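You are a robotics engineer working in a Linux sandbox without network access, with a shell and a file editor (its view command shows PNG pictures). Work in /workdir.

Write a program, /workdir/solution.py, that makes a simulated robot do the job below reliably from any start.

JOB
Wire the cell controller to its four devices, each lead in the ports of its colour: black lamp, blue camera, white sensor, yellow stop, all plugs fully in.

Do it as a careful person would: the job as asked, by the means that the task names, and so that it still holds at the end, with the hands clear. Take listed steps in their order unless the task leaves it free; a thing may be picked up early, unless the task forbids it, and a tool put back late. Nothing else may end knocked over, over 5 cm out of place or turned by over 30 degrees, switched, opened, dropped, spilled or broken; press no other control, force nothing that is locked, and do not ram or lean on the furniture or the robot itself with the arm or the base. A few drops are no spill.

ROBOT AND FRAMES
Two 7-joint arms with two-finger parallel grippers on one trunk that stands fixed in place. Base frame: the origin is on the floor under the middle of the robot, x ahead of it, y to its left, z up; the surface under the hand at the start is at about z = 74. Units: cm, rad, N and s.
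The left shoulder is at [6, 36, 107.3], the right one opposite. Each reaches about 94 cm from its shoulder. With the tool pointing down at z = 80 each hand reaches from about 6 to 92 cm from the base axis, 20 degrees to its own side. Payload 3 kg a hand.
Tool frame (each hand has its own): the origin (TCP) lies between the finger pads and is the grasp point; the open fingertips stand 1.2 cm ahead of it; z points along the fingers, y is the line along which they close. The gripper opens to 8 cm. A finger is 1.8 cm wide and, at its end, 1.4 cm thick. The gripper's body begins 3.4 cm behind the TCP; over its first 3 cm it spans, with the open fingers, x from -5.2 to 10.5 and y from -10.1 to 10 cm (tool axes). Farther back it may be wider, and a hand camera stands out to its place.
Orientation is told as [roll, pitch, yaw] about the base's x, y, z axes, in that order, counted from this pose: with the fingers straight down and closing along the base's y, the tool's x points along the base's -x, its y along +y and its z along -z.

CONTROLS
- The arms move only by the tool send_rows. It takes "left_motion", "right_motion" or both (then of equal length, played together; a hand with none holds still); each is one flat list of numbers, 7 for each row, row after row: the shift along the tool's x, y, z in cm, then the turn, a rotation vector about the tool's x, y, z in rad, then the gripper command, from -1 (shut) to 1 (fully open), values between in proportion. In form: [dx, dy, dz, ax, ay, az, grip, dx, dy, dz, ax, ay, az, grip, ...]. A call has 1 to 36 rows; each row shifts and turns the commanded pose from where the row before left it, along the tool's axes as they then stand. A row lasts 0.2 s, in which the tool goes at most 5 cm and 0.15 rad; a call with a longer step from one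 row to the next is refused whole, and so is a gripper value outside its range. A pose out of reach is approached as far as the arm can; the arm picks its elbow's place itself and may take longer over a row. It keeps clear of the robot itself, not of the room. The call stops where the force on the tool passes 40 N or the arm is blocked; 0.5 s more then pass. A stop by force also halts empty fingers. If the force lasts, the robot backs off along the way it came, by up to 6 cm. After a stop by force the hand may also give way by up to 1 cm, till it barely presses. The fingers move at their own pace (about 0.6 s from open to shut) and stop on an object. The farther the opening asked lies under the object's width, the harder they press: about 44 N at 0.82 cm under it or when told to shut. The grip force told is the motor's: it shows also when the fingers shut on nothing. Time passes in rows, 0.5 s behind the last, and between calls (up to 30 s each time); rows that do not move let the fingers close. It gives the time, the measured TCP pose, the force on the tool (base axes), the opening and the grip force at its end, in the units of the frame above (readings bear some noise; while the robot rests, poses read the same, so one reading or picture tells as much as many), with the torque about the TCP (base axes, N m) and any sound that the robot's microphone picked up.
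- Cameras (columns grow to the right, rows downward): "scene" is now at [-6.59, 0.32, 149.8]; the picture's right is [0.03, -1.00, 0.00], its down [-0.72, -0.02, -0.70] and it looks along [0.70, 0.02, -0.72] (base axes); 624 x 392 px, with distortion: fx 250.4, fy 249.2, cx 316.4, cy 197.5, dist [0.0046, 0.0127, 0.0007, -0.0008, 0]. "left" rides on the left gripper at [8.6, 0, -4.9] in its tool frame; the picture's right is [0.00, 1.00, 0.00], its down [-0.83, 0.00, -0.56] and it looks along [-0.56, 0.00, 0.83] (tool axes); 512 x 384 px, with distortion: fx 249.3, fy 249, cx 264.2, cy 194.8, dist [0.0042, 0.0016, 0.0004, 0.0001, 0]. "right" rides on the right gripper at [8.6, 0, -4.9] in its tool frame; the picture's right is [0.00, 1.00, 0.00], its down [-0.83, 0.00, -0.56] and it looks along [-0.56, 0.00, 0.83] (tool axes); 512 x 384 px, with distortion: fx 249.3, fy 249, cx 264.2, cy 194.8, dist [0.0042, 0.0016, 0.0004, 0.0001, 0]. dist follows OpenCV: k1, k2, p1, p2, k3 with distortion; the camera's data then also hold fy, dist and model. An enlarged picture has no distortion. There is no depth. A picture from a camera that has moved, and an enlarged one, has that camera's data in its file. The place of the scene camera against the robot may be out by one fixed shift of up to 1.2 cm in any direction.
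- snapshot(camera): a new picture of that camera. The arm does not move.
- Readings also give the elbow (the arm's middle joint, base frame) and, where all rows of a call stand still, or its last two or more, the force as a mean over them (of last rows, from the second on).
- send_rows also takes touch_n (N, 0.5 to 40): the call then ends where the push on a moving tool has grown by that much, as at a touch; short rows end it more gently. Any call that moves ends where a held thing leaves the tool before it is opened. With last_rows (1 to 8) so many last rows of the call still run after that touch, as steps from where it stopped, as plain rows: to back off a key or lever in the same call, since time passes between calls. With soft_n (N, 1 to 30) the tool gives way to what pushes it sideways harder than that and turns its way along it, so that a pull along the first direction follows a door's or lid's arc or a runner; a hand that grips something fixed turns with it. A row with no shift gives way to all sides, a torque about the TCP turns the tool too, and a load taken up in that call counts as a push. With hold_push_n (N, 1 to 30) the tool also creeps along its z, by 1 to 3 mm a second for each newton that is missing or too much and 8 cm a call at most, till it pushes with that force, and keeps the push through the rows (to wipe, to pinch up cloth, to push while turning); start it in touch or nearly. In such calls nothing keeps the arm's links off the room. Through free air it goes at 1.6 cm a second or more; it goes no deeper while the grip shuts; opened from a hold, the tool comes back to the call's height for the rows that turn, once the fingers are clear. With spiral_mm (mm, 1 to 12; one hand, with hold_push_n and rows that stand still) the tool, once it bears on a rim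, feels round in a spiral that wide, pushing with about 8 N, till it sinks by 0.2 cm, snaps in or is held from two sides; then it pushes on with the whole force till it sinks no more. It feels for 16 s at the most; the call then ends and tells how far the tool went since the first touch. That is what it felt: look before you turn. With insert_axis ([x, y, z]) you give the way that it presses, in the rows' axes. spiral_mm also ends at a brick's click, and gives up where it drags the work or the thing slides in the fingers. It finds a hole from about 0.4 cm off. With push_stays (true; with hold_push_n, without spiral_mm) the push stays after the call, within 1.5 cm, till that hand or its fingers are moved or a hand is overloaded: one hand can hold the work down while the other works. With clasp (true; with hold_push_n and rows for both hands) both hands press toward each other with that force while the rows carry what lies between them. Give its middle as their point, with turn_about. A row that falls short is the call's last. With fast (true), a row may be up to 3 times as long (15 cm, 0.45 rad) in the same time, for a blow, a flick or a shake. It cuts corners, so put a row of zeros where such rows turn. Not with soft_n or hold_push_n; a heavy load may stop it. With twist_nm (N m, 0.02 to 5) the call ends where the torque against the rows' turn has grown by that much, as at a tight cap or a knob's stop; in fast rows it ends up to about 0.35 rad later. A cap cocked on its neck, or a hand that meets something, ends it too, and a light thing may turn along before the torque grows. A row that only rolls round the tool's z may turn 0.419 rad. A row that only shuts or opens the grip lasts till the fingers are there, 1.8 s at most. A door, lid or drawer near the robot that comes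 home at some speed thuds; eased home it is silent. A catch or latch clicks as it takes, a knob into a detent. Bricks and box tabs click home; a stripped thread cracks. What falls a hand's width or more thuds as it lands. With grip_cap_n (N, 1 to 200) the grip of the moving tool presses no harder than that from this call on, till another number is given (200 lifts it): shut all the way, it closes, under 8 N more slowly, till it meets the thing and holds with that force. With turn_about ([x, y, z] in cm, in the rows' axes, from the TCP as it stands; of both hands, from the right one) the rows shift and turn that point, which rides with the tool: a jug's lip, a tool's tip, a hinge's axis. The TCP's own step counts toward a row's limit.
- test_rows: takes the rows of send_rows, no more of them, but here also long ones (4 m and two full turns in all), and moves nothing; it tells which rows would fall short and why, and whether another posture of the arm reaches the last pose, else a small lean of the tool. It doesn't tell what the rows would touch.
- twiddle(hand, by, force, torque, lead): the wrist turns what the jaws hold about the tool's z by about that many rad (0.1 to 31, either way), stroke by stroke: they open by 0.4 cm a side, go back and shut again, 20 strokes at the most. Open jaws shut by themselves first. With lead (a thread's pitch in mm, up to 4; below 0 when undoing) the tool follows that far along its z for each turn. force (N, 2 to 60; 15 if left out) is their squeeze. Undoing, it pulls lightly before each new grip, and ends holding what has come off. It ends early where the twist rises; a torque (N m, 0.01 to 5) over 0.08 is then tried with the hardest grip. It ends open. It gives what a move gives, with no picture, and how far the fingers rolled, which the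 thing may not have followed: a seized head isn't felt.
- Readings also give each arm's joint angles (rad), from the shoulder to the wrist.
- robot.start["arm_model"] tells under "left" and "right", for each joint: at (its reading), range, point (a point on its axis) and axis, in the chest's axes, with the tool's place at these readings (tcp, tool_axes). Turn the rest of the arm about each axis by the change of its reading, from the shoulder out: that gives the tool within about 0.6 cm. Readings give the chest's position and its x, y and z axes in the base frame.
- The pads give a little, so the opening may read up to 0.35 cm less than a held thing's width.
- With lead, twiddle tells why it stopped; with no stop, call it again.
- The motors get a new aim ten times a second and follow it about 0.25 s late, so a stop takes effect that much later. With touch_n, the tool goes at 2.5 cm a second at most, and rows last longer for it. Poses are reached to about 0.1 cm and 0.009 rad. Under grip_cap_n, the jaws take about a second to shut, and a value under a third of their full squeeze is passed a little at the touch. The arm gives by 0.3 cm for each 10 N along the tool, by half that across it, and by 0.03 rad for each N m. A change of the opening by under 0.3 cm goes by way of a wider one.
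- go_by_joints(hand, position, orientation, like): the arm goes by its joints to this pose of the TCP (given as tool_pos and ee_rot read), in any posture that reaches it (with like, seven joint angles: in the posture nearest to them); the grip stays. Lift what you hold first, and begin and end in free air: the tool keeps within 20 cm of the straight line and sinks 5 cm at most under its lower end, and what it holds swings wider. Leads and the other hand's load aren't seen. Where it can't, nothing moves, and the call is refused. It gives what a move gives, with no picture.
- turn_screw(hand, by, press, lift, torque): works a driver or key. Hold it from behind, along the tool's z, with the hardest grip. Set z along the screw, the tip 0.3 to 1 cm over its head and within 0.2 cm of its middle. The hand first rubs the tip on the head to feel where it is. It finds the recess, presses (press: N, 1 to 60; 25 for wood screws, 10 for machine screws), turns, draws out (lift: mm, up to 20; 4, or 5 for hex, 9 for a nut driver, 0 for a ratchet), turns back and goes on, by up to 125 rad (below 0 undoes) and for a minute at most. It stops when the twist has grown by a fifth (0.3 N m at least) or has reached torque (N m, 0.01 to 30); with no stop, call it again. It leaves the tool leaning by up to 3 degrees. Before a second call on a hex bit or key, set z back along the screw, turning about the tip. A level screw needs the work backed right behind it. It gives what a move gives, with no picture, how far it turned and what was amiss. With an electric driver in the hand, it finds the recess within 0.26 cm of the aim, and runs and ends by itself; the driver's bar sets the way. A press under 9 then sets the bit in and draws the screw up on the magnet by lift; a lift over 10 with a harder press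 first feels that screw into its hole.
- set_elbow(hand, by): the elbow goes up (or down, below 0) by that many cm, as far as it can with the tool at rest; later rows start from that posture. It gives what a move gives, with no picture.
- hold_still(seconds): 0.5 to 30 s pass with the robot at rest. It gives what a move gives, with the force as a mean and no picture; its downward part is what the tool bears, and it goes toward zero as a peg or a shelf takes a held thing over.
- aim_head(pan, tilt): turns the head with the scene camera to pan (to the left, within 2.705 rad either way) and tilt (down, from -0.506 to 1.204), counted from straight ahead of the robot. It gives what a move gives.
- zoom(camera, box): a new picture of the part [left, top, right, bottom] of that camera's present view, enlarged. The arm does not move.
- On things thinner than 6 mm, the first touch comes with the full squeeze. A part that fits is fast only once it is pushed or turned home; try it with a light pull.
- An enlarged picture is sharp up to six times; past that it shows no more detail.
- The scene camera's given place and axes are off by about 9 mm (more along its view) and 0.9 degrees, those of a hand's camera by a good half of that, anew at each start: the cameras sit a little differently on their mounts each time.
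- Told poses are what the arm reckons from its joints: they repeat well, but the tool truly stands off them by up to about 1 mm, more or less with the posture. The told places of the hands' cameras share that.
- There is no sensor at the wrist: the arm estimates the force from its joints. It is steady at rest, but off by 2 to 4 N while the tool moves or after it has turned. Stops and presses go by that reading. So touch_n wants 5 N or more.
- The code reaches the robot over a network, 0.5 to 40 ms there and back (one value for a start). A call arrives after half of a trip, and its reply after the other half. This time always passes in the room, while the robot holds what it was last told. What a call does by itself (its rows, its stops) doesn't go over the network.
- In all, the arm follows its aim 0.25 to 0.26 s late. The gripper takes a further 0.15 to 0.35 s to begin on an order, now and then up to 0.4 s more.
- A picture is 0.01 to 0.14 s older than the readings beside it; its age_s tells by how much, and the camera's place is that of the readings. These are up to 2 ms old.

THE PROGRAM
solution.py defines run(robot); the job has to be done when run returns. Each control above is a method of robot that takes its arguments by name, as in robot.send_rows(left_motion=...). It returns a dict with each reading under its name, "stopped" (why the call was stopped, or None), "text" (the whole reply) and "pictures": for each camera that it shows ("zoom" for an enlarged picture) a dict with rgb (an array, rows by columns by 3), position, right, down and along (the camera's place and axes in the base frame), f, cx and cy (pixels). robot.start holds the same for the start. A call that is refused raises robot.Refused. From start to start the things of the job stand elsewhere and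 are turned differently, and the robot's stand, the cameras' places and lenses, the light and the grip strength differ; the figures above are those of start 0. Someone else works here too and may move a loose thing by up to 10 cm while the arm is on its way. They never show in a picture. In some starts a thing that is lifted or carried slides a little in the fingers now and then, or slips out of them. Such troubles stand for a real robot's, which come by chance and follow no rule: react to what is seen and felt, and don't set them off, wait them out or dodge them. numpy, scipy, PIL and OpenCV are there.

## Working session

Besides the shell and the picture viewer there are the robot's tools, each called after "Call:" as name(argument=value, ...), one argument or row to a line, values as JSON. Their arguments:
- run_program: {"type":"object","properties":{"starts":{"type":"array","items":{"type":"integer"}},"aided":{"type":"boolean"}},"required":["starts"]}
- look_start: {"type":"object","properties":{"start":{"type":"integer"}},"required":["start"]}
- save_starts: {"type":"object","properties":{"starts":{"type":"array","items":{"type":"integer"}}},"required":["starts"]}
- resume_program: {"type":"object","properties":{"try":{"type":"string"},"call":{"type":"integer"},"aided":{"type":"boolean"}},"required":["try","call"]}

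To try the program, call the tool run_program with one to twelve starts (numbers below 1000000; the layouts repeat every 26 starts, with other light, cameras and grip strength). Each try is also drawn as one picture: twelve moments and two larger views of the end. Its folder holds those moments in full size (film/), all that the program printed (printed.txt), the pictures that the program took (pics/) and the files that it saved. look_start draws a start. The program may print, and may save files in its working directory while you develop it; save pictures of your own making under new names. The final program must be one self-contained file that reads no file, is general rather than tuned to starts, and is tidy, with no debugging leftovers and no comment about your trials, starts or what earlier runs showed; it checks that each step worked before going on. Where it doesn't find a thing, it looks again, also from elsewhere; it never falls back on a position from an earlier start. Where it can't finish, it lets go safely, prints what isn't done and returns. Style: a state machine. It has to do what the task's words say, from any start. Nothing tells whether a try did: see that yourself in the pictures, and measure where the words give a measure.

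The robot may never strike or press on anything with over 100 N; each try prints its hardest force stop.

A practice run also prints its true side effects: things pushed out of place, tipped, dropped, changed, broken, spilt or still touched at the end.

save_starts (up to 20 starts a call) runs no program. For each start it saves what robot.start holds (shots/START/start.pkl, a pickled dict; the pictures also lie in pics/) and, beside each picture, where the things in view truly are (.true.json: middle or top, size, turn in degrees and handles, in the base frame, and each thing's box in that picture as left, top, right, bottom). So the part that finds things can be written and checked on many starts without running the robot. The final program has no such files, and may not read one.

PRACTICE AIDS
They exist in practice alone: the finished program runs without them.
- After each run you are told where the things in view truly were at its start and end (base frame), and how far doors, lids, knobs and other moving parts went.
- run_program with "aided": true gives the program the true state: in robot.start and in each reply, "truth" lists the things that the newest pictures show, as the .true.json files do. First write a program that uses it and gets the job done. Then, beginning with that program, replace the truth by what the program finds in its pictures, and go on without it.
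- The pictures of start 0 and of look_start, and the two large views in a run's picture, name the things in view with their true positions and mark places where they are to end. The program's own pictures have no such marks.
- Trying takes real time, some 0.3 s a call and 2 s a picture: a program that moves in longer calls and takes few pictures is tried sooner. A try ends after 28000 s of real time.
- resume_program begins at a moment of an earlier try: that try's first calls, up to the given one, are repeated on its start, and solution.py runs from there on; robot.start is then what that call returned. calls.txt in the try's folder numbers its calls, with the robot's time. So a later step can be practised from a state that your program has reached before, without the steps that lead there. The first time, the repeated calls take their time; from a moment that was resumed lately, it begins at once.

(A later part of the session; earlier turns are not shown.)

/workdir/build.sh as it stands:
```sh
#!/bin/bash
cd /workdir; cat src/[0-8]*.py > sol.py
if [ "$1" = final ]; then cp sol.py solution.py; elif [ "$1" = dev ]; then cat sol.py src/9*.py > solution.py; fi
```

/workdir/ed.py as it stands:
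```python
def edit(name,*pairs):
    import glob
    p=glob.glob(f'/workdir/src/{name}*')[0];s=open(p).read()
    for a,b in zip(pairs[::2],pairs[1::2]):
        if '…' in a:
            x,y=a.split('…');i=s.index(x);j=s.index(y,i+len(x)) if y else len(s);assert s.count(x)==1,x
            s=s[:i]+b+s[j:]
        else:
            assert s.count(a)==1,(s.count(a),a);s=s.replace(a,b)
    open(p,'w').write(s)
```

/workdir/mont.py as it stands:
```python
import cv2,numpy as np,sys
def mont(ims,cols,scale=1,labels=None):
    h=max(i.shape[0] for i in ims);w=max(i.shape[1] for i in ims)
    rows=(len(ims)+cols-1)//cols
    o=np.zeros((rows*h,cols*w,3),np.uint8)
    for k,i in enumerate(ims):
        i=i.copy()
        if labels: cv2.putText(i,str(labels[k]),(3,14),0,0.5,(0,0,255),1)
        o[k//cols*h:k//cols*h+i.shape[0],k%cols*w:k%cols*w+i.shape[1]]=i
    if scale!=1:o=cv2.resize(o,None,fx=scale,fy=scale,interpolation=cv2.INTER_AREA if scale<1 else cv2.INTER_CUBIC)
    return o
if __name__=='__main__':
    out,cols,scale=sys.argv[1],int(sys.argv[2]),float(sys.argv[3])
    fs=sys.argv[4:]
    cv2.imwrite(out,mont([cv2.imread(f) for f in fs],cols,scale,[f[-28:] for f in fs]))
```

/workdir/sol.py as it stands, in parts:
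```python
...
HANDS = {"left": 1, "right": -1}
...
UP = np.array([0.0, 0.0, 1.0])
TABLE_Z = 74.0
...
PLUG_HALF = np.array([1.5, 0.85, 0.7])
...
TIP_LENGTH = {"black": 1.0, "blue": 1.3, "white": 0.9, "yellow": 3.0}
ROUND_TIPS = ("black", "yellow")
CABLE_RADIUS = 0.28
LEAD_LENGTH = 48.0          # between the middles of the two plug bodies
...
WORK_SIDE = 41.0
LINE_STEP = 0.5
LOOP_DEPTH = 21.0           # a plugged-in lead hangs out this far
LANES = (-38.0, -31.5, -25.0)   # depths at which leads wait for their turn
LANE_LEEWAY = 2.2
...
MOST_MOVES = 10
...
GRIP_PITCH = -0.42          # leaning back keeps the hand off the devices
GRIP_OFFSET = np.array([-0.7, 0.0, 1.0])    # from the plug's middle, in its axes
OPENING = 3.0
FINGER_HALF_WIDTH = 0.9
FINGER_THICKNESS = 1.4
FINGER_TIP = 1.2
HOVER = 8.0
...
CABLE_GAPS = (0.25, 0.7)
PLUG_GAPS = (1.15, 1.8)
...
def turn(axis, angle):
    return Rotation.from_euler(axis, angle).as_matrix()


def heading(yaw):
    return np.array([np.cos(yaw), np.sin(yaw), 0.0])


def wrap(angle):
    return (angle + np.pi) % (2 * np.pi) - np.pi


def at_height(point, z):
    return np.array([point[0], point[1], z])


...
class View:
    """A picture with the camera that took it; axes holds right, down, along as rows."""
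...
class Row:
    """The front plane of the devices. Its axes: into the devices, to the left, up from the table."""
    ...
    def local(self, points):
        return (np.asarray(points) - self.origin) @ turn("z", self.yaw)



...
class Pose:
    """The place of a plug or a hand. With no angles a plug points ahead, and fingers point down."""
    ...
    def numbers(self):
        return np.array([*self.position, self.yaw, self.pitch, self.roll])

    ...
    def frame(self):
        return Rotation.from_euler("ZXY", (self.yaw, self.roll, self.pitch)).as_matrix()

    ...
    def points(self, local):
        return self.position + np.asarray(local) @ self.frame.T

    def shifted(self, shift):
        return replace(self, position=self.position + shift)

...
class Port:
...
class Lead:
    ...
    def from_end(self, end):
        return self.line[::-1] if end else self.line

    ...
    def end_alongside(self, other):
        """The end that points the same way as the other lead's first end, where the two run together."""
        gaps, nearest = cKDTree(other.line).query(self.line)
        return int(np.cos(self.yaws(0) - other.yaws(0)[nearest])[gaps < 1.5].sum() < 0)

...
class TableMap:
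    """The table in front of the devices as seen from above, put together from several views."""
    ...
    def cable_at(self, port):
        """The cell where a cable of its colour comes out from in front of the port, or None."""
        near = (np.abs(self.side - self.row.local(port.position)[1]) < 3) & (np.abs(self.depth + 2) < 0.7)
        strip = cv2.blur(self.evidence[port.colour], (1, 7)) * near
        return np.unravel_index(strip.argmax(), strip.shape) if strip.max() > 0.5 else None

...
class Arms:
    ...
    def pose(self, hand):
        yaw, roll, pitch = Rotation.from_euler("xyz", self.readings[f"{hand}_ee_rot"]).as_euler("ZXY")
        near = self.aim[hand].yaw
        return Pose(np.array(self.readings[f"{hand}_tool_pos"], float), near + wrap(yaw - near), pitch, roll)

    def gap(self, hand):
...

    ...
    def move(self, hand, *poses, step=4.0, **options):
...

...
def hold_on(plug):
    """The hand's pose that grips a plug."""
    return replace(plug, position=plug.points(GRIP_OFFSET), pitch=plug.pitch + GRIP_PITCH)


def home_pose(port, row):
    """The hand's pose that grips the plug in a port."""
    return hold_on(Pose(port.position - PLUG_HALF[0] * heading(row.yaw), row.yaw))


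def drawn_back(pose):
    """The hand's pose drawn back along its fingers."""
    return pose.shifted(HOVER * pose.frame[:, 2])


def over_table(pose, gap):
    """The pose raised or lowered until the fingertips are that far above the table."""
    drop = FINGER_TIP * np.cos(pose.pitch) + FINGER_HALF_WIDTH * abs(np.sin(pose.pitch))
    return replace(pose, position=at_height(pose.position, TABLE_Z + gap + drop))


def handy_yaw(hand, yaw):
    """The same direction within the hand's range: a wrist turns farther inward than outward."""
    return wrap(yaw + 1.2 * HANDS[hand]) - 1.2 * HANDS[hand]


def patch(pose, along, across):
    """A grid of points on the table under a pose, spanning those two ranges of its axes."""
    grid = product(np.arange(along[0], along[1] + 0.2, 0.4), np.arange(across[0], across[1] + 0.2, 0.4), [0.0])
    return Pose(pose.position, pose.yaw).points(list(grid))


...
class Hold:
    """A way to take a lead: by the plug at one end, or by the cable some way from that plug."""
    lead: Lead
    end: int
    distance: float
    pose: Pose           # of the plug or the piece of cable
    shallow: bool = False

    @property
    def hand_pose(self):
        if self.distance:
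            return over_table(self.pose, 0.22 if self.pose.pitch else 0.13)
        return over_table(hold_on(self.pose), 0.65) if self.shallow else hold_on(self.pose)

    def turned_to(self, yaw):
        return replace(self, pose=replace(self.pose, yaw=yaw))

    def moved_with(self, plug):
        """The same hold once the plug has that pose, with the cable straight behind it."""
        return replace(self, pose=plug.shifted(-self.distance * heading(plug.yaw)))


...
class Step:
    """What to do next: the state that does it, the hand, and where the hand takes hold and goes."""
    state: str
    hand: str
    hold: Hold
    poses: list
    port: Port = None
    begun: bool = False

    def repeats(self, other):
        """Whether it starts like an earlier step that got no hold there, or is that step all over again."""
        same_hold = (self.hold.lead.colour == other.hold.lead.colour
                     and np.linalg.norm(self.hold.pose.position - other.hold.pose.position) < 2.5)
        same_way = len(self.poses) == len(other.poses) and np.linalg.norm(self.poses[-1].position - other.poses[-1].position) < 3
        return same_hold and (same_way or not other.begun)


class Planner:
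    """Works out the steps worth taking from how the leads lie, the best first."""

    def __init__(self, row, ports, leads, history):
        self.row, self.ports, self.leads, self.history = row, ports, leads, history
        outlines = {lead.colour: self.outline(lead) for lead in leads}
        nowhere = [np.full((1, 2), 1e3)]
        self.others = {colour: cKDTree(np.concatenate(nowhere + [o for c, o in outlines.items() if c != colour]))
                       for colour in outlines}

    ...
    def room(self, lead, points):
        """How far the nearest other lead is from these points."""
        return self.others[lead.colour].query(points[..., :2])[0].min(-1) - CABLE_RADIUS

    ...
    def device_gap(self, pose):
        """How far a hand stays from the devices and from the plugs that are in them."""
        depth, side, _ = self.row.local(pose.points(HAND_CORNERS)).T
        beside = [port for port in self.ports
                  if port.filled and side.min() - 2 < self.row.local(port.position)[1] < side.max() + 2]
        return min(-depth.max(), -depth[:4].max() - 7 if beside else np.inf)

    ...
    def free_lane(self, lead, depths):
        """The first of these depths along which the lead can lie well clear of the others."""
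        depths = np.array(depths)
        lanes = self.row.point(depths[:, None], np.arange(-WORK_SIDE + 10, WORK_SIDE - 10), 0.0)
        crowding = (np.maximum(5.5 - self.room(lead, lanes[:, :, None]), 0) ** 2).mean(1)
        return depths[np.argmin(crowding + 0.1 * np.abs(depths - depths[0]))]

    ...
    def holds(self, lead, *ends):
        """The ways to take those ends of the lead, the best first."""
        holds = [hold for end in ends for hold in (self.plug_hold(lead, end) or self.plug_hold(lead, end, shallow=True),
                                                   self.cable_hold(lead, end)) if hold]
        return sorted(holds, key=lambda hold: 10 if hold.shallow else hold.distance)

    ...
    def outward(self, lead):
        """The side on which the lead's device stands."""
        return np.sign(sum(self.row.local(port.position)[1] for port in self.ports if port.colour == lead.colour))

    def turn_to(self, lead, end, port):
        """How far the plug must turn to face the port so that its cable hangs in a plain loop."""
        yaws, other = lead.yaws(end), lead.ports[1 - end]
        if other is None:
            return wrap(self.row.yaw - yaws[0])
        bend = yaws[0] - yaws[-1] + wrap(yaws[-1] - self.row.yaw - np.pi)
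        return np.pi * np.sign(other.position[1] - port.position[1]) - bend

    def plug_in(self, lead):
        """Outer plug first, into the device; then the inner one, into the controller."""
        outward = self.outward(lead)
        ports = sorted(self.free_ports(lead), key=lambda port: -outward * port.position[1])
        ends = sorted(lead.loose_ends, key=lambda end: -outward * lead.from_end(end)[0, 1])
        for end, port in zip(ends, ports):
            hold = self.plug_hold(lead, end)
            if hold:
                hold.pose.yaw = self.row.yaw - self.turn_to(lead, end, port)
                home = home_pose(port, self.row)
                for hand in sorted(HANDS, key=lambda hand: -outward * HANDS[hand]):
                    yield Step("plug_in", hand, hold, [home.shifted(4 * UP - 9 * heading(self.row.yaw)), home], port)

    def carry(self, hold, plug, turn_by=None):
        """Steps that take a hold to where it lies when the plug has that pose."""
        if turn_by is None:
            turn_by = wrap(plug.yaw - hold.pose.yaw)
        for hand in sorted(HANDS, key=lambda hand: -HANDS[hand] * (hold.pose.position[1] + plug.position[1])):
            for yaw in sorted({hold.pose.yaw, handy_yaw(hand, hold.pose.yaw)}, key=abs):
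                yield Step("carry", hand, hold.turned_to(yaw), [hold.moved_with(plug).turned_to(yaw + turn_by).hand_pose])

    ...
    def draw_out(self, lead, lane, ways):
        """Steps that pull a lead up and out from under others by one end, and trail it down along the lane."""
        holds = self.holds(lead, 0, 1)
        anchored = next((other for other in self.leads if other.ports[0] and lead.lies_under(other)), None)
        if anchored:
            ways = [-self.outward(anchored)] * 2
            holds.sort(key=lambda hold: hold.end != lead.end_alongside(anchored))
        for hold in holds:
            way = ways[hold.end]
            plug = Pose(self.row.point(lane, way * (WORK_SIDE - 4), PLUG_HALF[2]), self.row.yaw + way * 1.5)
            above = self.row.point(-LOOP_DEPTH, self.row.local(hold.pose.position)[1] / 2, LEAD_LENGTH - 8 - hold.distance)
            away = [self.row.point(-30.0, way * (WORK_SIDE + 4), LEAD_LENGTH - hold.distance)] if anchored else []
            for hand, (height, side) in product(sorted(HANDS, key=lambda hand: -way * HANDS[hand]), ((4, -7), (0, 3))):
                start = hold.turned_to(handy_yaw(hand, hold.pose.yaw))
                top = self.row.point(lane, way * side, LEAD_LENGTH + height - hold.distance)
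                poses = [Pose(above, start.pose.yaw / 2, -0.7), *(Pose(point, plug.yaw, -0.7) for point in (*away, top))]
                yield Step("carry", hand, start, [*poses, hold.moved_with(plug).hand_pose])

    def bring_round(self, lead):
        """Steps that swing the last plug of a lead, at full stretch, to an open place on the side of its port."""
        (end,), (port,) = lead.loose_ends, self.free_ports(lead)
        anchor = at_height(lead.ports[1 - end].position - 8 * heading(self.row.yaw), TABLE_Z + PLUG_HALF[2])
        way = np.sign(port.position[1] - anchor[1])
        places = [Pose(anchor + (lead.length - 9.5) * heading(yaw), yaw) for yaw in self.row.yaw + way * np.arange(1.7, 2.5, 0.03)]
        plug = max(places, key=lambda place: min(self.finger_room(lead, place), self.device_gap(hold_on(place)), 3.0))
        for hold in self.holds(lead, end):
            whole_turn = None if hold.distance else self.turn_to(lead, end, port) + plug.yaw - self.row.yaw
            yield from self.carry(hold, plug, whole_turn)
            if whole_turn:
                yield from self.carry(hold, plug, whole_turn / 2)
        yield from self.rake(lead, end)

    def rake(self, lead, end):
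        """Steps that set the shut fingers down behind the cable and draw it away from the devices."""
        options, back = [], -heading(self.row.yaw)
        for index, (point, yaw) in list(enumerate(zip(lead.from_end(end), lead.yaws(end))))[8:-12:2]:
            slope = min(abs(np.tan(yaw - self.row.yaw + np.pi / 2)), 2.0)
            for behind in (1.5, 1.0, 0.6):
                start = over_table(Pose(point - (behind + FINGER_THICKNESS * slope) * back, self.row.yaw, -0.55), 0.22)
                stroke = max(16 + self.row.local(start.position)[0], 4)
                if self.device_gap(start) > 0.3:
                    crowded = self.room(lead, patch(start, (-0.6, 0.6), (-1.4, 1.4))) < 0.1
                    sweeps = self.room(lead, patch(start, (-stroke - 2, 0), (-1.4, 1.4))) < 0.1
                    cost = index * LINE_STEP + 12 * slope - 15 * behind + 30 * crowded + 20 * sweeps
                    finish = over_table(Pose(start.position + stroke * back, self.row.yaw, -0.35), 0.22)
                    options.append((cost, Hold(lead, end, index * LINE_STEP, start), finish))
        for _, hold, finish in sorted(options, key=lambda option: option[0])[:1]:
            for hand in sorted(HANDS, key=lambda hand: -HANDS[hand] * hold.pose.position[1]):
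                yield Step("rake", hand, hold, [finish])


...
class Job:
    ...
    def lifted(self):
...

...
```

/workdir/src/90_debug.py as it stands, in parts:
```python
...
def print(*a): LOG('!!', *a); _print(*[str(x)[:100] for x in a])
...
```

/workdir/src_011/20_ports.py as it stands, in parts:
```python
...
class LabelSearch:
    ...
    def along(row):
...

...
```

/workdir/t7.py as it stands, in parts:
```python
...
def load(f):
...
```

View /workdir/v/a.png

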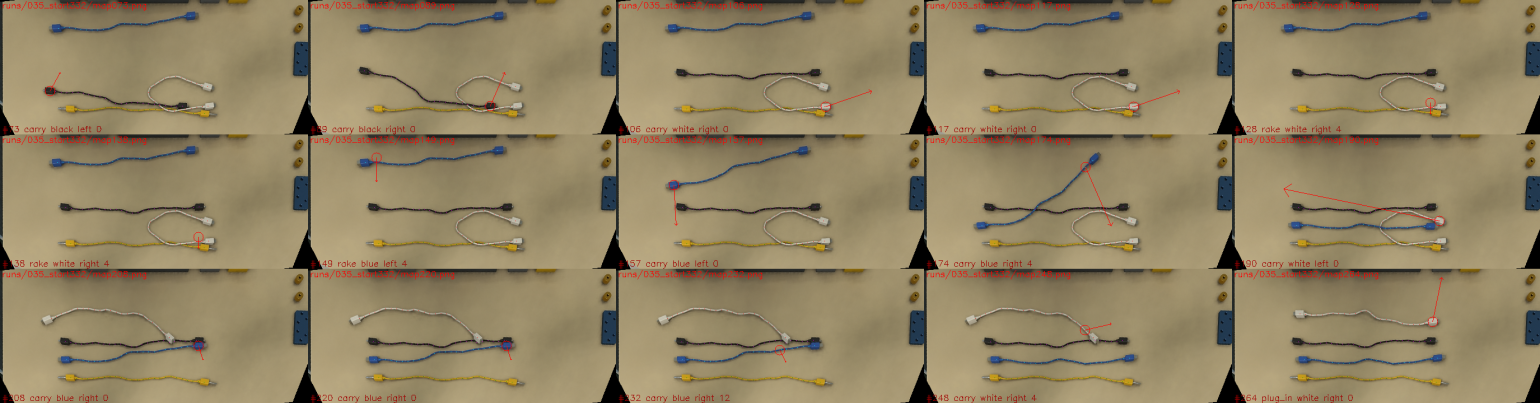

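```bash
cd /workdir && cat > src/60_plan.py <<'E'


# ---------------------------------------------------------------- planning

# Corners of a hand in its own frame (ahead, left, up): body, the box on it, camera and fingertips.
HAND_CORNERS = np.array([(x, side * y, z) for side in (-1, 1) for x, y, z in (
    (2.1, 10.2, 3.4), (-2.1, 10.2, 3.4), (5.2, 3.0, 4.5), (-9.5, 2.2, 4.9), (-11.1, 2.2, 7.0), (0.9, 2.9, -1.2))])
FINGER_SPAN = np.array([-1, 1]) * (OPENING / 2 + FINGER_THICKNESS)


def hold_on(plug):
    """The hand's pose that grips a plug."""
    return replace(plug, position=plug.points(GRIP_OFFSET), pitch=plug.pitch + GRIP_PITCH)


def home_pose(port, row):
    """The hand's pose that grips the plug in a port."""
    return hold_on(Pose(port.position - PLUG_HALF[0] * heading(row.yaw), row.yaw))


def drawn_back(pose):
    """The hand's pose drawn back along its fingers."""
    return pose.shifted(HOVER * pose.frame[:, 2])


def over_table(pose, gap):
    """The pose raised or lowered until the fingertips are that far above the table."""
    drop = FINGER_TIP * np.cos(pose.pitch) + FINGER_HALF_WIDTH * abs(np.sin(pose.pitch))
    return replace(pose, position=at_height(pose.position, TABLE_Z + gap + drop))


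def hands_for(side):
    """The hands, that on this side (left above 0) first."""
    return sorted(HANDS, key=lambda hand: -HANDS[hand] * side)


def handy_yaw(hand, yaw):
    """The same direction within the hand's range: a wrist turns farther inward than outward."""
    return wrap(yaw + 1.2 * HANDS[hand]) - 1.2 * HANDS[hand]


def strains_wrist(hand, pose):
    """Whether the pose takes the last joint so far past its stop that the whole arm has to twist."""
    ahead, left = pose.points([0.0, 0.0, WRIST_LENGTH])[:2] - SHOULDER * (1, HANDS[hand])
    return not WRIST_RANGE[0] < HANDS[hand] * (pose.yaw - np.arctan2(left, ahead)) < WRIST_RANGE[1]


def patch(pose, along, across):
    """A grid of points on the table under a pose, spanning those two ranges of its axes."""
    grid = product(np.arange(along[0], along[1] + 0.2, 0.4), np.arange(across[0], across[1] + 0.2, 0.4), [0.0])
    return Pose(pose.position, pose.yaw).points(list(grid))


@dataclass
class Hold:
    """A way to take a lead: by the plug at one end, or by the cable some way from that plug."""
    lead: Lead
    end: int
    distance: float
    pose: Pose              # of the plug or the piece of cable
    shallow: bool = False   # with the fingertips above the cables that lie beside the plug

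    @property
    def hand_pose(self):
        if self.distance:
            return over_table(self.pose, 0.22 if self.pose.pitch else 0.13)
        return over_table(hold_on(self.pose), 0.65) if self.shallow else hold_on(self.pose)

    def turned_to(self, yaw):
        return replace(self, pose=replace(self.pose, yaw=yaw))

    def moved_with(self, plug):
        """The same hold once the plug has that pose, with the cable straight behind it."""
        return replace(self, pose=plug.shifted(-self.distance * heading(plug.yaw)))


@dataclass
class Step:
    """What to do next: the state that does it, the hand, and where the hand takes hold and goes."""
    state: str
    hand: str
    hold: Hold
    poses: list
    port: Port = None
    begun: bool = False

    @property
    def awkward(self):
        return any(strains_wrist(self.hand, pose) for pose in (self.hold.hand_pose, self.poses[-1]))

    def repeats(self, other):
        """Whether it starts like an earlier step that got no hold there, or is that step all over again."""
        same_hold = self.hold.lead.colour == other.hold.lead.colour and self.hold.pose.is_near(other.hold.pose, 2.5)
        same_way = len(self.poses) == len(other.poses) and self.poses[-1].is_near(other.poses[-1], 3.0)
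        return same_hold and (same_way or not other.begun)


class Planner:
    """Works out the steps worth taking from how the leads lie, the best first."""

    def __init__(self, row, ports, leads, history):
        self.row, self.ports, self.leads, self.history = row, ports, leads, history
        self.other_plugs, self.others = {}, {}
        for lead in leads:
            others = [other for other in leads if other is not lead]
            plugs = [np.full((1, 3), 1e3)]
            for other in others:
                for plug in map(other.plug, other.loose_ends):
                    plugs += [patch(plug, (-1.4, 1.4), (-0.8, 0.8)),
                              patch(plug, (1.2, 1.2 + TIP_LENGTH[other.colour]), (0, 0))]
            self.other_plugs[lead] = cKDTree(np.concatenate(plugs)[:, :2])
            self.others[lead] = cKDTree(np.concatenate(plugs + [other.line for other in others])[:, :2])

    def room(self, lead, points, plugs_only=False):
        """How far the nearest other lead is from these points."""
        others = (self.other_plugs if plugs_only else self.others)[lead]
        return others.query(points[..., :2])[0].min(-1) - CABLE_RADIUS

    def finger_room(self, lead, plug, shallow=False):
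        return self.room(lead, patch(plug, (-2.0, 0.4), FINGER_SPAN), plugs_only=shallow)

    def device_gap(self, pose):
        """How far a hand stays from the devices and from the plugs that are in them."""
        depth, side, _ = self.row.local(pose.points(HAND_CORNERS)).T
        beside = any(port.filled and side.min() - 2 < self.row.side(port.position) < side.max() + 2
                     for port in self.ports)
        return min(-depth.max(), -depth[HAND_CORNERS[:, 2] < 4].max() - 7 if beside else np.inf)

    def depths(self, lead):
        return self.row.local(lead.line)[:, 0]

    def moves_of(self, lead):
        return sum(step.state == "carry" and step.begun and step.hold.lead.colour == lead.colour
                   for step in self.history)

    def free_ports(self, lead):
        return [port for port in self.ports if port.colour == lead.colour and not port.filled]

    def outward(self, lead):
        """The side on which the lead's device stands."""
        return np.sign(sum(self.row.side(port.position) for port in self.ports if port.colour == lead.colour))

    def in_lane(self, lead, lane):
        off = np.abs(self.depths(lead) - lane)
        return max(off[0], off[-1], off.max() - 2.5) < LANE_LEEWAY

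    def free_lane(self, lead, depths):
        """The first of these depths along which the lead can lie well clear of the others."""
        depths = np.array(depths)
        lanes = self.row.point(depths[:, None], np.arange(-WORK_SIDE + 10, WORK_SIDE - 10), 0.0)
        crowding = (np.maximum(5.5 - self.room(lead, lanes[:, :, None]), 0) ** 2).mean(1)
        return depths[np.argmin(crowding + 0.1 * np.abs(depths - depths[0]))]

    def plug_hold(self, lead, end, shallow=False):
        hold = Hold(lead, end, 0.0, lead.plug(end), shallow)
        free = self.finger_room(lead, hold.pose, shallow) > 0 and self.device_gap(hold.hand_pose) > 0.7
        return hold if free and (lead.whole or end == 0) else None

    def cable_hold(self, lead, end):
        for index, (point, yaw) in enumerate(zip(lead.from_end(end), lead.yaws(end))):
            hold = Hold(lead, end, index * LINE_STEP, Pose(point, wrap(yaw)))
            if (4 <= hold.distance <= 18 and self.device_gap(hold.hand_pose) > 0.7
                    and self.room(lead, patch(hold.pose, (-1.2, 1.2), FINGER_SPAN)) > 0):
                return hold
        return None

    def holds(self, lead, *ends):
        """The ways to take those ends of the lead, the best first."""
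        holds = [self.plug_hold(lead, end) or self.plug_hold(lead, end, shallow=True) for end in ends]
        holds += [self.cable_hold(lead, end) for end in ends]
        return sorted(filter(None, holds), key=lambda hold: 10 if hold.shallow else hold.distance)

    def turn_to(self, lead, end, port):
        """How far the plug must turn to face the port so that its cable hangs in a plain loop."""
        yaws, other = lead.yaws(end), lead.ports[1 - end]
        if other is None:
            return wrap(self.row.yaw - yaws[0])
        bend = yaws[0] - yaws[-1] + wrap(yaws[-1] - self.row.yaw - np.pi)
        return np.pi * np.sign(other.position[1] - port.position[1]) - bend

    def steps(self):
        """The steps to try; awkward ones and those that have come to nothing before go last."""
        return sorted(self.all_steps(), key=lambda step: step.awkward + sum(map(step.repeats, self.history)) // 2)

    def all_steps(self):
        """A lead that is half in is finished; of the others, all but one go to wait in lanes before that is begun."""
        waiting = [lead for lead in self.leads if len(lead.loose_ends) == 2]
        covers = {lead: sum(map(lead.lies_under, self.leads)) for lead in waiting}
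        movable = [lead for lead in waiting if self.moves_of(lead) < MOST_MOVES]
        for lead in self.leads:
            if len(lead.loose_ends) == 1:
                for other in filter(lead.lies_under, movable):
                    yield from self.lay_out(other, self.free_lane(other, LANES))
                yield from self.plug_in(lead)
                yield from self.bring_round(lead)
        for lead, other in product(waiting, waiting):
            if lead.lies_under(other) and other.lies_under(lead) and self.moves_of(lead) >= 2:
                yield from self.plug_in(lead)       # the port will hold it while the other is pulled off it
        astray = [lead for lead in movable if not any(self.in_lane(lead, lane) for lane in LANES)]
        if len(astray) > 1:
            for lead in sorted(astray, key=lambda lead: (sum(map(lead.lies_under, astray)), self.depths(lead).min())):
                yield from self.lay_out(lead, self.free_lane(lead, LANES))
        for lead in sorted(waiting, key=lambda lead: (lead not in astray, covers[lead], -self.depths(lead).mean())):
            tidy = self.lay_out(lead, self.free_lane(lead, np.arange(-LOOP_DEPTH + 2.5, LANES[0] - 2, -1.0)))
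            ready = lead not in movable or not covers[lead] and all(self.plug_hold(lead, end) for end in (0, 1))
            yield from chain(self.plug_in(lead), tidy) if ready else chain(tidy, self.plug_in(lead))

    def plug_in(self, lead):
        """Outer plug first, into the device; then the inner one, into the controller."""
        outward = self.outward(lead)
        ports = sorted(self.free_ports(lead), key=lambda port: -outward * port.position[1])
        ends = sorted(lead.loose_ends, key=lambda end: -outward * lead.from_end(end)[0, 1])
        for end, port in zip(ends, ports):
            hold, home = self.plug_hold(lead, end), home_pose(port, self.row)
            for hand in hands_for(outward) if hold else ():
                yield Step("plug_in", hand, hold.turned_to(self.row.yaw - self.turn_to(lead, end, port)),
                           [home.shifted(4 * UP - 9 * heading(self.row.yaw)), home], port)

    def carry(self, hold, plug, turn_by=None):
        """Steps that take a hold to where it lies when the plug has that pose."""
        if turn_by is None:
            turn_by = wrap(plug.yaw - hold.pose.yaw)
        for hand in hands_for(hold.pose.position[1] + plug.position[1]):
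            for yaw in sorted({hold.pose.yaw, handy_yaw(hand, hold.pose.yaw)}, key=abs):
                goal = hold.moved_with(plug).turned_to(yaw + turn_by)
                yield Step("carry", hand, hold.turned_to(yaw), [goal.hand_pose])

    def lay_out(self, lead, lane):
        """Steps that bring the lead nearer to lying stretched along the lane at that depth, its worse end first."""
        depths, sides, _ = self.row.local(lead.line[[0, -1]]).T
        ways = (1, -1) if sides[0] > sides[1] else (-1, 1)
        if not lead.whole or any(map(lead.lies_under, self.leads)):
            yield from self.draw_out(lead, max(lane, LANES[1]), ways)
        folded = np.ptp(sides) < LEAD_LENGTH / 2
        faults = [2 if folded or off > 6 else int(off > LANE_LEEWAY or not self.plug_hold(lead, end))
                  for end, off in enumerate(np.abs(depths - lane))]
        for fault in (2, 1, 0):
            ends = [end for end in np.argsort(-depths if fault else np.abs(sides)) if faults[end] == fault]
            for hold in self.holds(lead, *ends):
                way, other = ways[hold.end], 1 - hold.end
                if 0 < faults[other] <= fault:
                    side = np.clip(way * sides[hold.end], LEAD_LENGTH / 2 - 4, LEAD_LENGTH / 2 + 10)
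                else:
                    pull = 7.0 if faults[other] else 1.5
                    side = np.clip(way * sides[other] + LEAD_LENGTH + pull, LEAD_LENGTH / 2 - 8, WORK_SIDE - 4)
                place = self.row.point(lane, way * side, PLUG_HALF[2])
                for yaw in (1.5, 1.15):
                    yield from self.carry(hold, Pose(place, self.row.yaw + way * yaw))
            for end in reversed(ends):
                yield from self.rake(lead, end)

    def draw_out(self, lead, lane, ways):
        """Steps that pull a lead up and out from under others by one end, and trail it down along the lane."""
        holds = self.holds(lead, 0, 1)
        anchored = next((other for other in self.leads if other.ports[0] and lead.lies_under(other)), None)
        if anchored:
            ways = [-self.outward(anchored)] * 2
            holds.sort(key=lambda hold: hold.end != lead.end_alongside(anchored))
        for hold in holds:
            way, hanging = ways[hold.end], LEAD_LENGTH - hold.distance
            plug = Pose(self.row.point(lane, way * (WORK_SIDE - 4), PLUG_HALF[2]), self.row.yaw + way * 1.5)
            above = self.row.point(-LOOP_DEPTH, self.row.side(hold.pose.position) / 2, hanging - 8)
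            away = [self.row.point(-30.0, way * (WORK_SIDE + 4), hanging)] if anchored else []
            for hand, (spare, side) in product(hands_for(way), ((4, -7), (0, 3))):
                start = hold.turned_to(handy_yaw(hand, hold.pose.yaw))
                top = self.row.point(lane, way * side, hanging + spare)
                poses = [Pose(above, start.pose.yaw / 2, -0.7)] + [Pose(point, plug.yaw, -0.7) for point in (*away, top)]
                yield Step("carry", hand, start, [*poses, hold.moved_with(plug).hand_pose])

    def bring_round(self, lead):
        """Steps that swing the last plug of a lead, at full stretch, to an open place on the side of its port."""
        (end,), (port,) = lead.loose_ends, self.free_ports(lead)
        anchor = at_height(lead.ports[1 - end].position - 8 * heading(self.row.yaw), TABLE_Z + PLUG_HALF[2])
        yaws = self.row.yaw + np.sign(port.position[1] - anchor[1]) * np.arange(1.7, 2.5, 0.03)
        places = [Pose(anchor + (lead.length - 9.5) * heading(yaw), yaw) for yaw in yaws]
        plug = max(places, key=lambda place: min(self.finger_room(lead, place), self.device_gap(hold_on(place)), 3.0))
        for hold in self.holds(lead, end):
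            whole_turn = None if hold.distance else self.turn_to(lead, end, port) + plug.yaw - self.row.yaw
            yield from self.carry(hold, plug, whole_turn)
            if whole_turn:
                yield from self.carry(hold, plug, whole_turn / 2)
        yield from self.rake(lead, end)

    def rake(self, lead, end):
        """Steps that set the shut fingers down behind the cable and draw it away from the devices."""
        options, back = [], -heading(self.row.yaw)
        for index, (point, yaw) in list(enumerate(zip(lead.from_end(end), lead.yaws(end))))[8:-12:2]:
            slope = min(abs(np.tan(yaw - self.row.yaw + np.pi / 2)), 2.0)
            for behind in (1.5, 1.0, 0.6):
                start = over_table(Pose(point - (behind + FINGER_THICKNESS * slope) * back, self.row.yaw, -0.55), 0.22)
                depth = self.row.local(start.position)[0]
                stroke = max(16 + depth, 4)
                if depth > LANES[-1] and self.device_gap(start) > 0.3:
                    crowded = self.room(lead, patch(start, (-0.6, 0.6), (-1.4, 1.4))) < 0.1
                    sweeps = self.room(lead, patch(start, (-stroke - 2, 0), (-1.4, 1.4))) < 0.1
                    cost = index * LINE_STEP + 12 * slope - 15 * behind + 30 * crowded + 20 * sweeps
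                    finish = over_table(Pose(start.position + stroke * back, self.row.yaw, -0.35), 0.22)
                    options.append((cost, Hold(lead, end, index * LINE_STEP, start), finish))
        if options:
            _, hold, finish = min(options, key=lambda option: option[0])
            for hand in hands_for(hold.pose.position[1]):
                yield Step("rake", hand, hold, [finish])
E
python3 - <<'E'
from ed import edit
edit('10','''        return (np.asarray(points) - self.origin) @ turn("z", self.yaw)



''','''        return (np.asarray(points) - self.origin) @ turn("z", self.yaw)

    def side(self, point):
        return self.local(point)[1]


''','''        return replace(self, position=self.position + shift)
''','''        return replace(self, position=self.position + shift)

    def is_near(self, other, distance):
        return np.linalg.norm(self.position - other.position) < distance
''')
edit('30','''    def lies_under(self''','''    def plug(self, end):
        return Pose(at_height(self.from_end(end)[0], TABLE_Z + PLUG_HALF[2]), wrap(self.yaws(end)[0]))

    def lies_under(self''',"self.row.local(port.position)[1]","self.row.side(port.position)")
edit('20',"start.local(port.position)[1]","start.side(port.position)","sides - row.local(port.position)[1]","sides - row.side(port.position)")
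edit('00',"PLAIN_POSTURE = [","""
# The arms.
SHOULDER = np.array([6.0, 36.0])
WRIST_LENGTH = 20.7
WRIST_RANGE = (-4.0, 2.45)  # a hand's outward yaw, counted from its arm's direction
PLAIN_POSTURE = [""",
"PLUG_GAPS = (1.15, 1.8)\nON_EDGE_GAP = 1.47\n","PLUG_GAPS = (1.15, 2.2)\nFLAT_PLUG_GAPS = (1.47, 1.8)\n")
edit('70','''        self.arms.move(self.step.hand, self.lifted(), *way, step=2.0)
''','''        self.arms.move(self.step.hand, self.lifted(), step=2.0)
        with suppress(FellShort):
            self.arms.move(self.step.hand, *way, step=2.0)
''',
'''        ahead, on_edge = …        home = replace''','''        ahead, flat = heading(self.row.yaw), self.arms.gap_within(hand, FLAT_PLUG_GAPS)
        if not flat and port.colour not in ROUND_TIPS:
            return self.tip_over
        plug_height = TABLE_Z + PLUG_HALF[2 if flat else 1]
''',
'''                self.arms.move(hand, drawn_back(pose), step=2.0)
''','''                with suppress(FellShort):
                    self.arms.move(hand, drawn_back(pose), step=2.0)
''',
"idle, hand = sorted(HANDS, key=lambda hand: HANDS[hand] * self.row.local(port.position)[1])","hand, idle = hands_for(self.row.side(port.position))")
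edit('50','''    def holds(self''','''    def gap_within(self, hand, limits):
        return limits[0] < self.gap(hand) < limits[1]

    def holds(self''',"PLUG_GAPS[0] < self.gap(hand) < PLUG_GAPS[1]","self.gap_within(hand, PLUG_GAPS)","CABLE_GAPS[0] < self.gap(hand) < CABLE_GAPS[1]","self.gap_within(hand, CABLE_GAPS)")
E
./build.sh dev; cat src_033/[0-8]*.py > sol_old.py
cat > t10.py <<'E'
# compare the first planned step of old and new planner on saved maps
import sys,glob,pickle,numpy as np,sol,sol_old
from multiprocessing import Pool
np.set_printoptions(precision=1,suppress=True)
def plan(M,d):
    V=[M.View(**dict(v,rgb=v['rgb'].astype(np.float32))) for v in d['views']];row=M.Row(*d['row']);P=[M.Port(**p) for p in d['ports']]
    m=M.TableMap(V,row);L=[l for l in (m.lead(c,[p for p in P if p.colour==c and p.filled and m.cable_at(p)]) for c in M.COLOURS) if l]
    if len(L)<4:return None
    s=M.Planner(row,P,L,[]).steps()
    if not s:return None
    s=s[0];return '%s %s %s %.0f%s %s>%s'%(s.state,s.hand[0],s.hold.lead.colour,s.hold.distance,'s'*s.hold.shallow,s.hold.pose.numbers[[0,1,3]],s.poses[-1].numbers[[0,1,3]])
def job(f):
    d=pickle.load(open(f,'rb'));return f,plan(sol_old,d),plan(sol,d)
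if __name__=='__main__':
    F=sorted(sum((glob.glob(a) for a in sys.argv[1:]),[]));n=0
    for f,a,b in Pool(4).imap(job,F):
        if a!=b:n+=1;n<26 and print(f[14:-8],a,'|',b)
    print(n,'of',len(F))
E
time python3 t10.py 'runs/033_start1*/*_map.pkl'
```

```text
184/086 carry l white 0 [62.5 26.3  1.7]>[58.5 25.6  1.5] | rake r white 4 [ 73.8 -16.4  -0. ]>[ 60.9 -16.4  -0. ]
191/022 carry l black 0 [58.6 12.1  2. ]>[38.9 14.2  1.5] | carry r black 0 [58.6 12.1  2. ]>[38.9 14.2  1.5]
199/201 carry r blue 4 [ 53.2 -11.8  -1.6]>[ 64.6 -13.7  -1.7] | carry l blue 4 [ 53.2 -11.8  -1.6]>[52.1 -9.5 -2.1]
199/216 plug_in l blue 0 [ 64.  -18.3  -1.6]>[74.8  8.8  0. ] | carry l blue 18 [62.2 -1.1 -1.5]>[58.6  1.8 -2.1]
4 of 143
real	1m37.970s
user	2m56.397s
sys	0m15.724s
```

```bash
cd /workdir && python3 mont.py v/a.png 4 0.7 $(ls runs/033_start199/map*.png | sed -n 7,14p)
```

```text
(no output)
```

View /workdir/v/a.png

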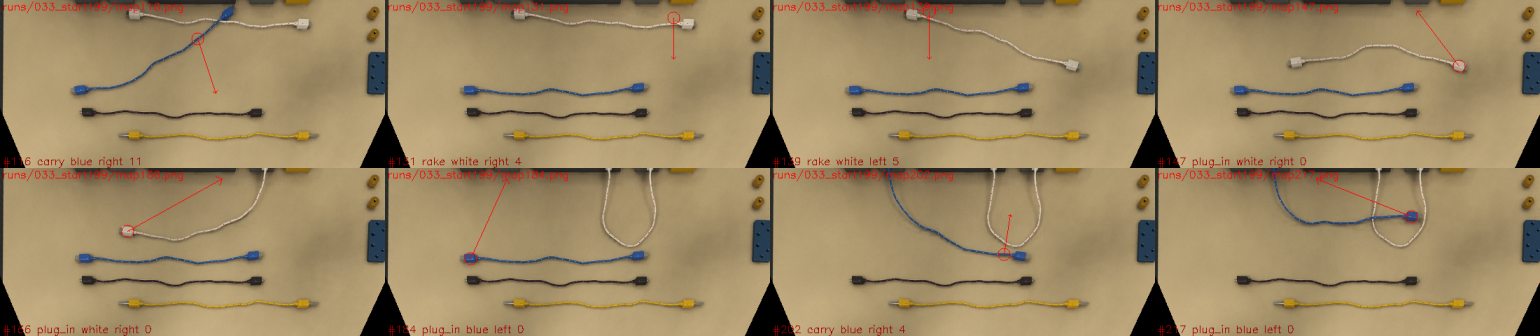

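```bash
cd /workdir && awk 'length>120 {print FILENAME": "FNR": "$0}' src/[0-8]*.py; python3 -m pyflakes sol.py 2>&1 | head; python3 - <<'E'
import re,ast
s=open('sol.py').read();t=ast.parse(s)
names=[]
for n in ast.walk(t):
    if isinstance(n,(ast.FunctionDef,ast.ClassDef)):names.append(n.name)
for n in t.body:
    if isinstance(n,ast.Assign):names+= [x.id for x in n.targets]
    if isinstance(n,(ast.Import,ast.ImportFrom)):names+=[a.asname or a.name for a in n.names]
print('unused',[n for n in names if len(re.findall(r'\b'+n+r'\b',s))<2])
E
```

```text
src/20_ports.py: 64:         ring = self.strip[i + self.pad[1], j + self.pad[0] + np.round(np.array([-1.2, -1.1, 1.1, 1.2]) / self.pixel).astype(int)]
src/20_ports.py: 74:             return float(np.clip((line[k + 1] - line[k - 1]) / (4 * line[k] - 2 * line[k - 1] - 2 * line[k + 1] + 1e-9), -1, 1))
src/20_ports.py: 90:                 abs(other.position[1] - port.position[1]) > (6 if other.colour == port.colour else 2.5) for _, other in chosen):
src/30_survey.py: 115:         cover = cv2.filter2D(self.evidence[colour], -1, disc / disc.sum() - ring / ring.sum(), borderType=cv2.BORDER_CONSTANT)
src/30_survey.py: 129:         """For every cell, the cost and the next cell of the cheapest way there along that colour or under other leads."""
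src/50_arms.py: 72:         motions = {f"{hand}_motion": rows_along([self.aim[hand]] + path, self.opening[hand]) for hand, path in paths.items()}
src/50_arms.py: 119:         return [pose for start, end in zip(poses, poses[1:]) for pose in between(start, end, row_count(start, end, step, swing))]
src/60_plan.py: 267:                 poses = [Pose(above, start.pose.yaw / 2, -0.7)] + [Pose(point, plug.yaw, -0.7) for point in (*away, top)]
src/70_job.py: 47:             cameras = {hand: Pose(row.point(depth, 5 + side + spread * way, height), *angles) for hand, way in HANDS.items()}
src/70_job.py: 61:         views = [self.arms.zoom("scene", self.row.point(0.0, np.array(sides), PORT_HEIGHT)) for sides in ((-42, 6), (-6, 42))]
src/70_job.py: 69:         return [self.arms.zoom("scene", self.row.point(*np.meshgrid((-WORK_DEPTH - 3, 2), (-2 * way, (WORK_SIDE + 3) * way)), 0.0))
src/70_job.py: 78:             views += [self.arms.zoom(hand, self.row.point(depth - 3, np.array([-2, WORK_SIDE + 14]) * way, 0.0)) for hand, way in HANDS.items()]
src/70_job.py: 88:                 found[colour] = found.get(colour) or table.lead(colour, list(filter(table.cable_at, self.filled(colour))))
src/70_job.py: 123:         self.arms.move(hand, start.shifted(HOVER * UP - 3 * heading(self.row.yaw)), start.shifted(2.5 * UP - heading(self.row.yaw)))
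src/70_job.py: 151:         self.arms.move(self.step.hand, pose.shifted(HOVER * UP - 2 * heading(pose.yaw)), pose.shifted(1.5 * UP), step=2.5)
src/70_job.py: 168:         home = replace(home, position=at_height(home.position, port.position[2] + SAG + self.arms.pose(hand).position[2] - plug_height))
src/70_job.py: 172:         snapped = any(self.arms.holds(hand) and push(hand, ahead) for push in (self.arms.feel_in, self.arms.push_in) * 2)
python3.13: No module named pyflakes
unused []
```

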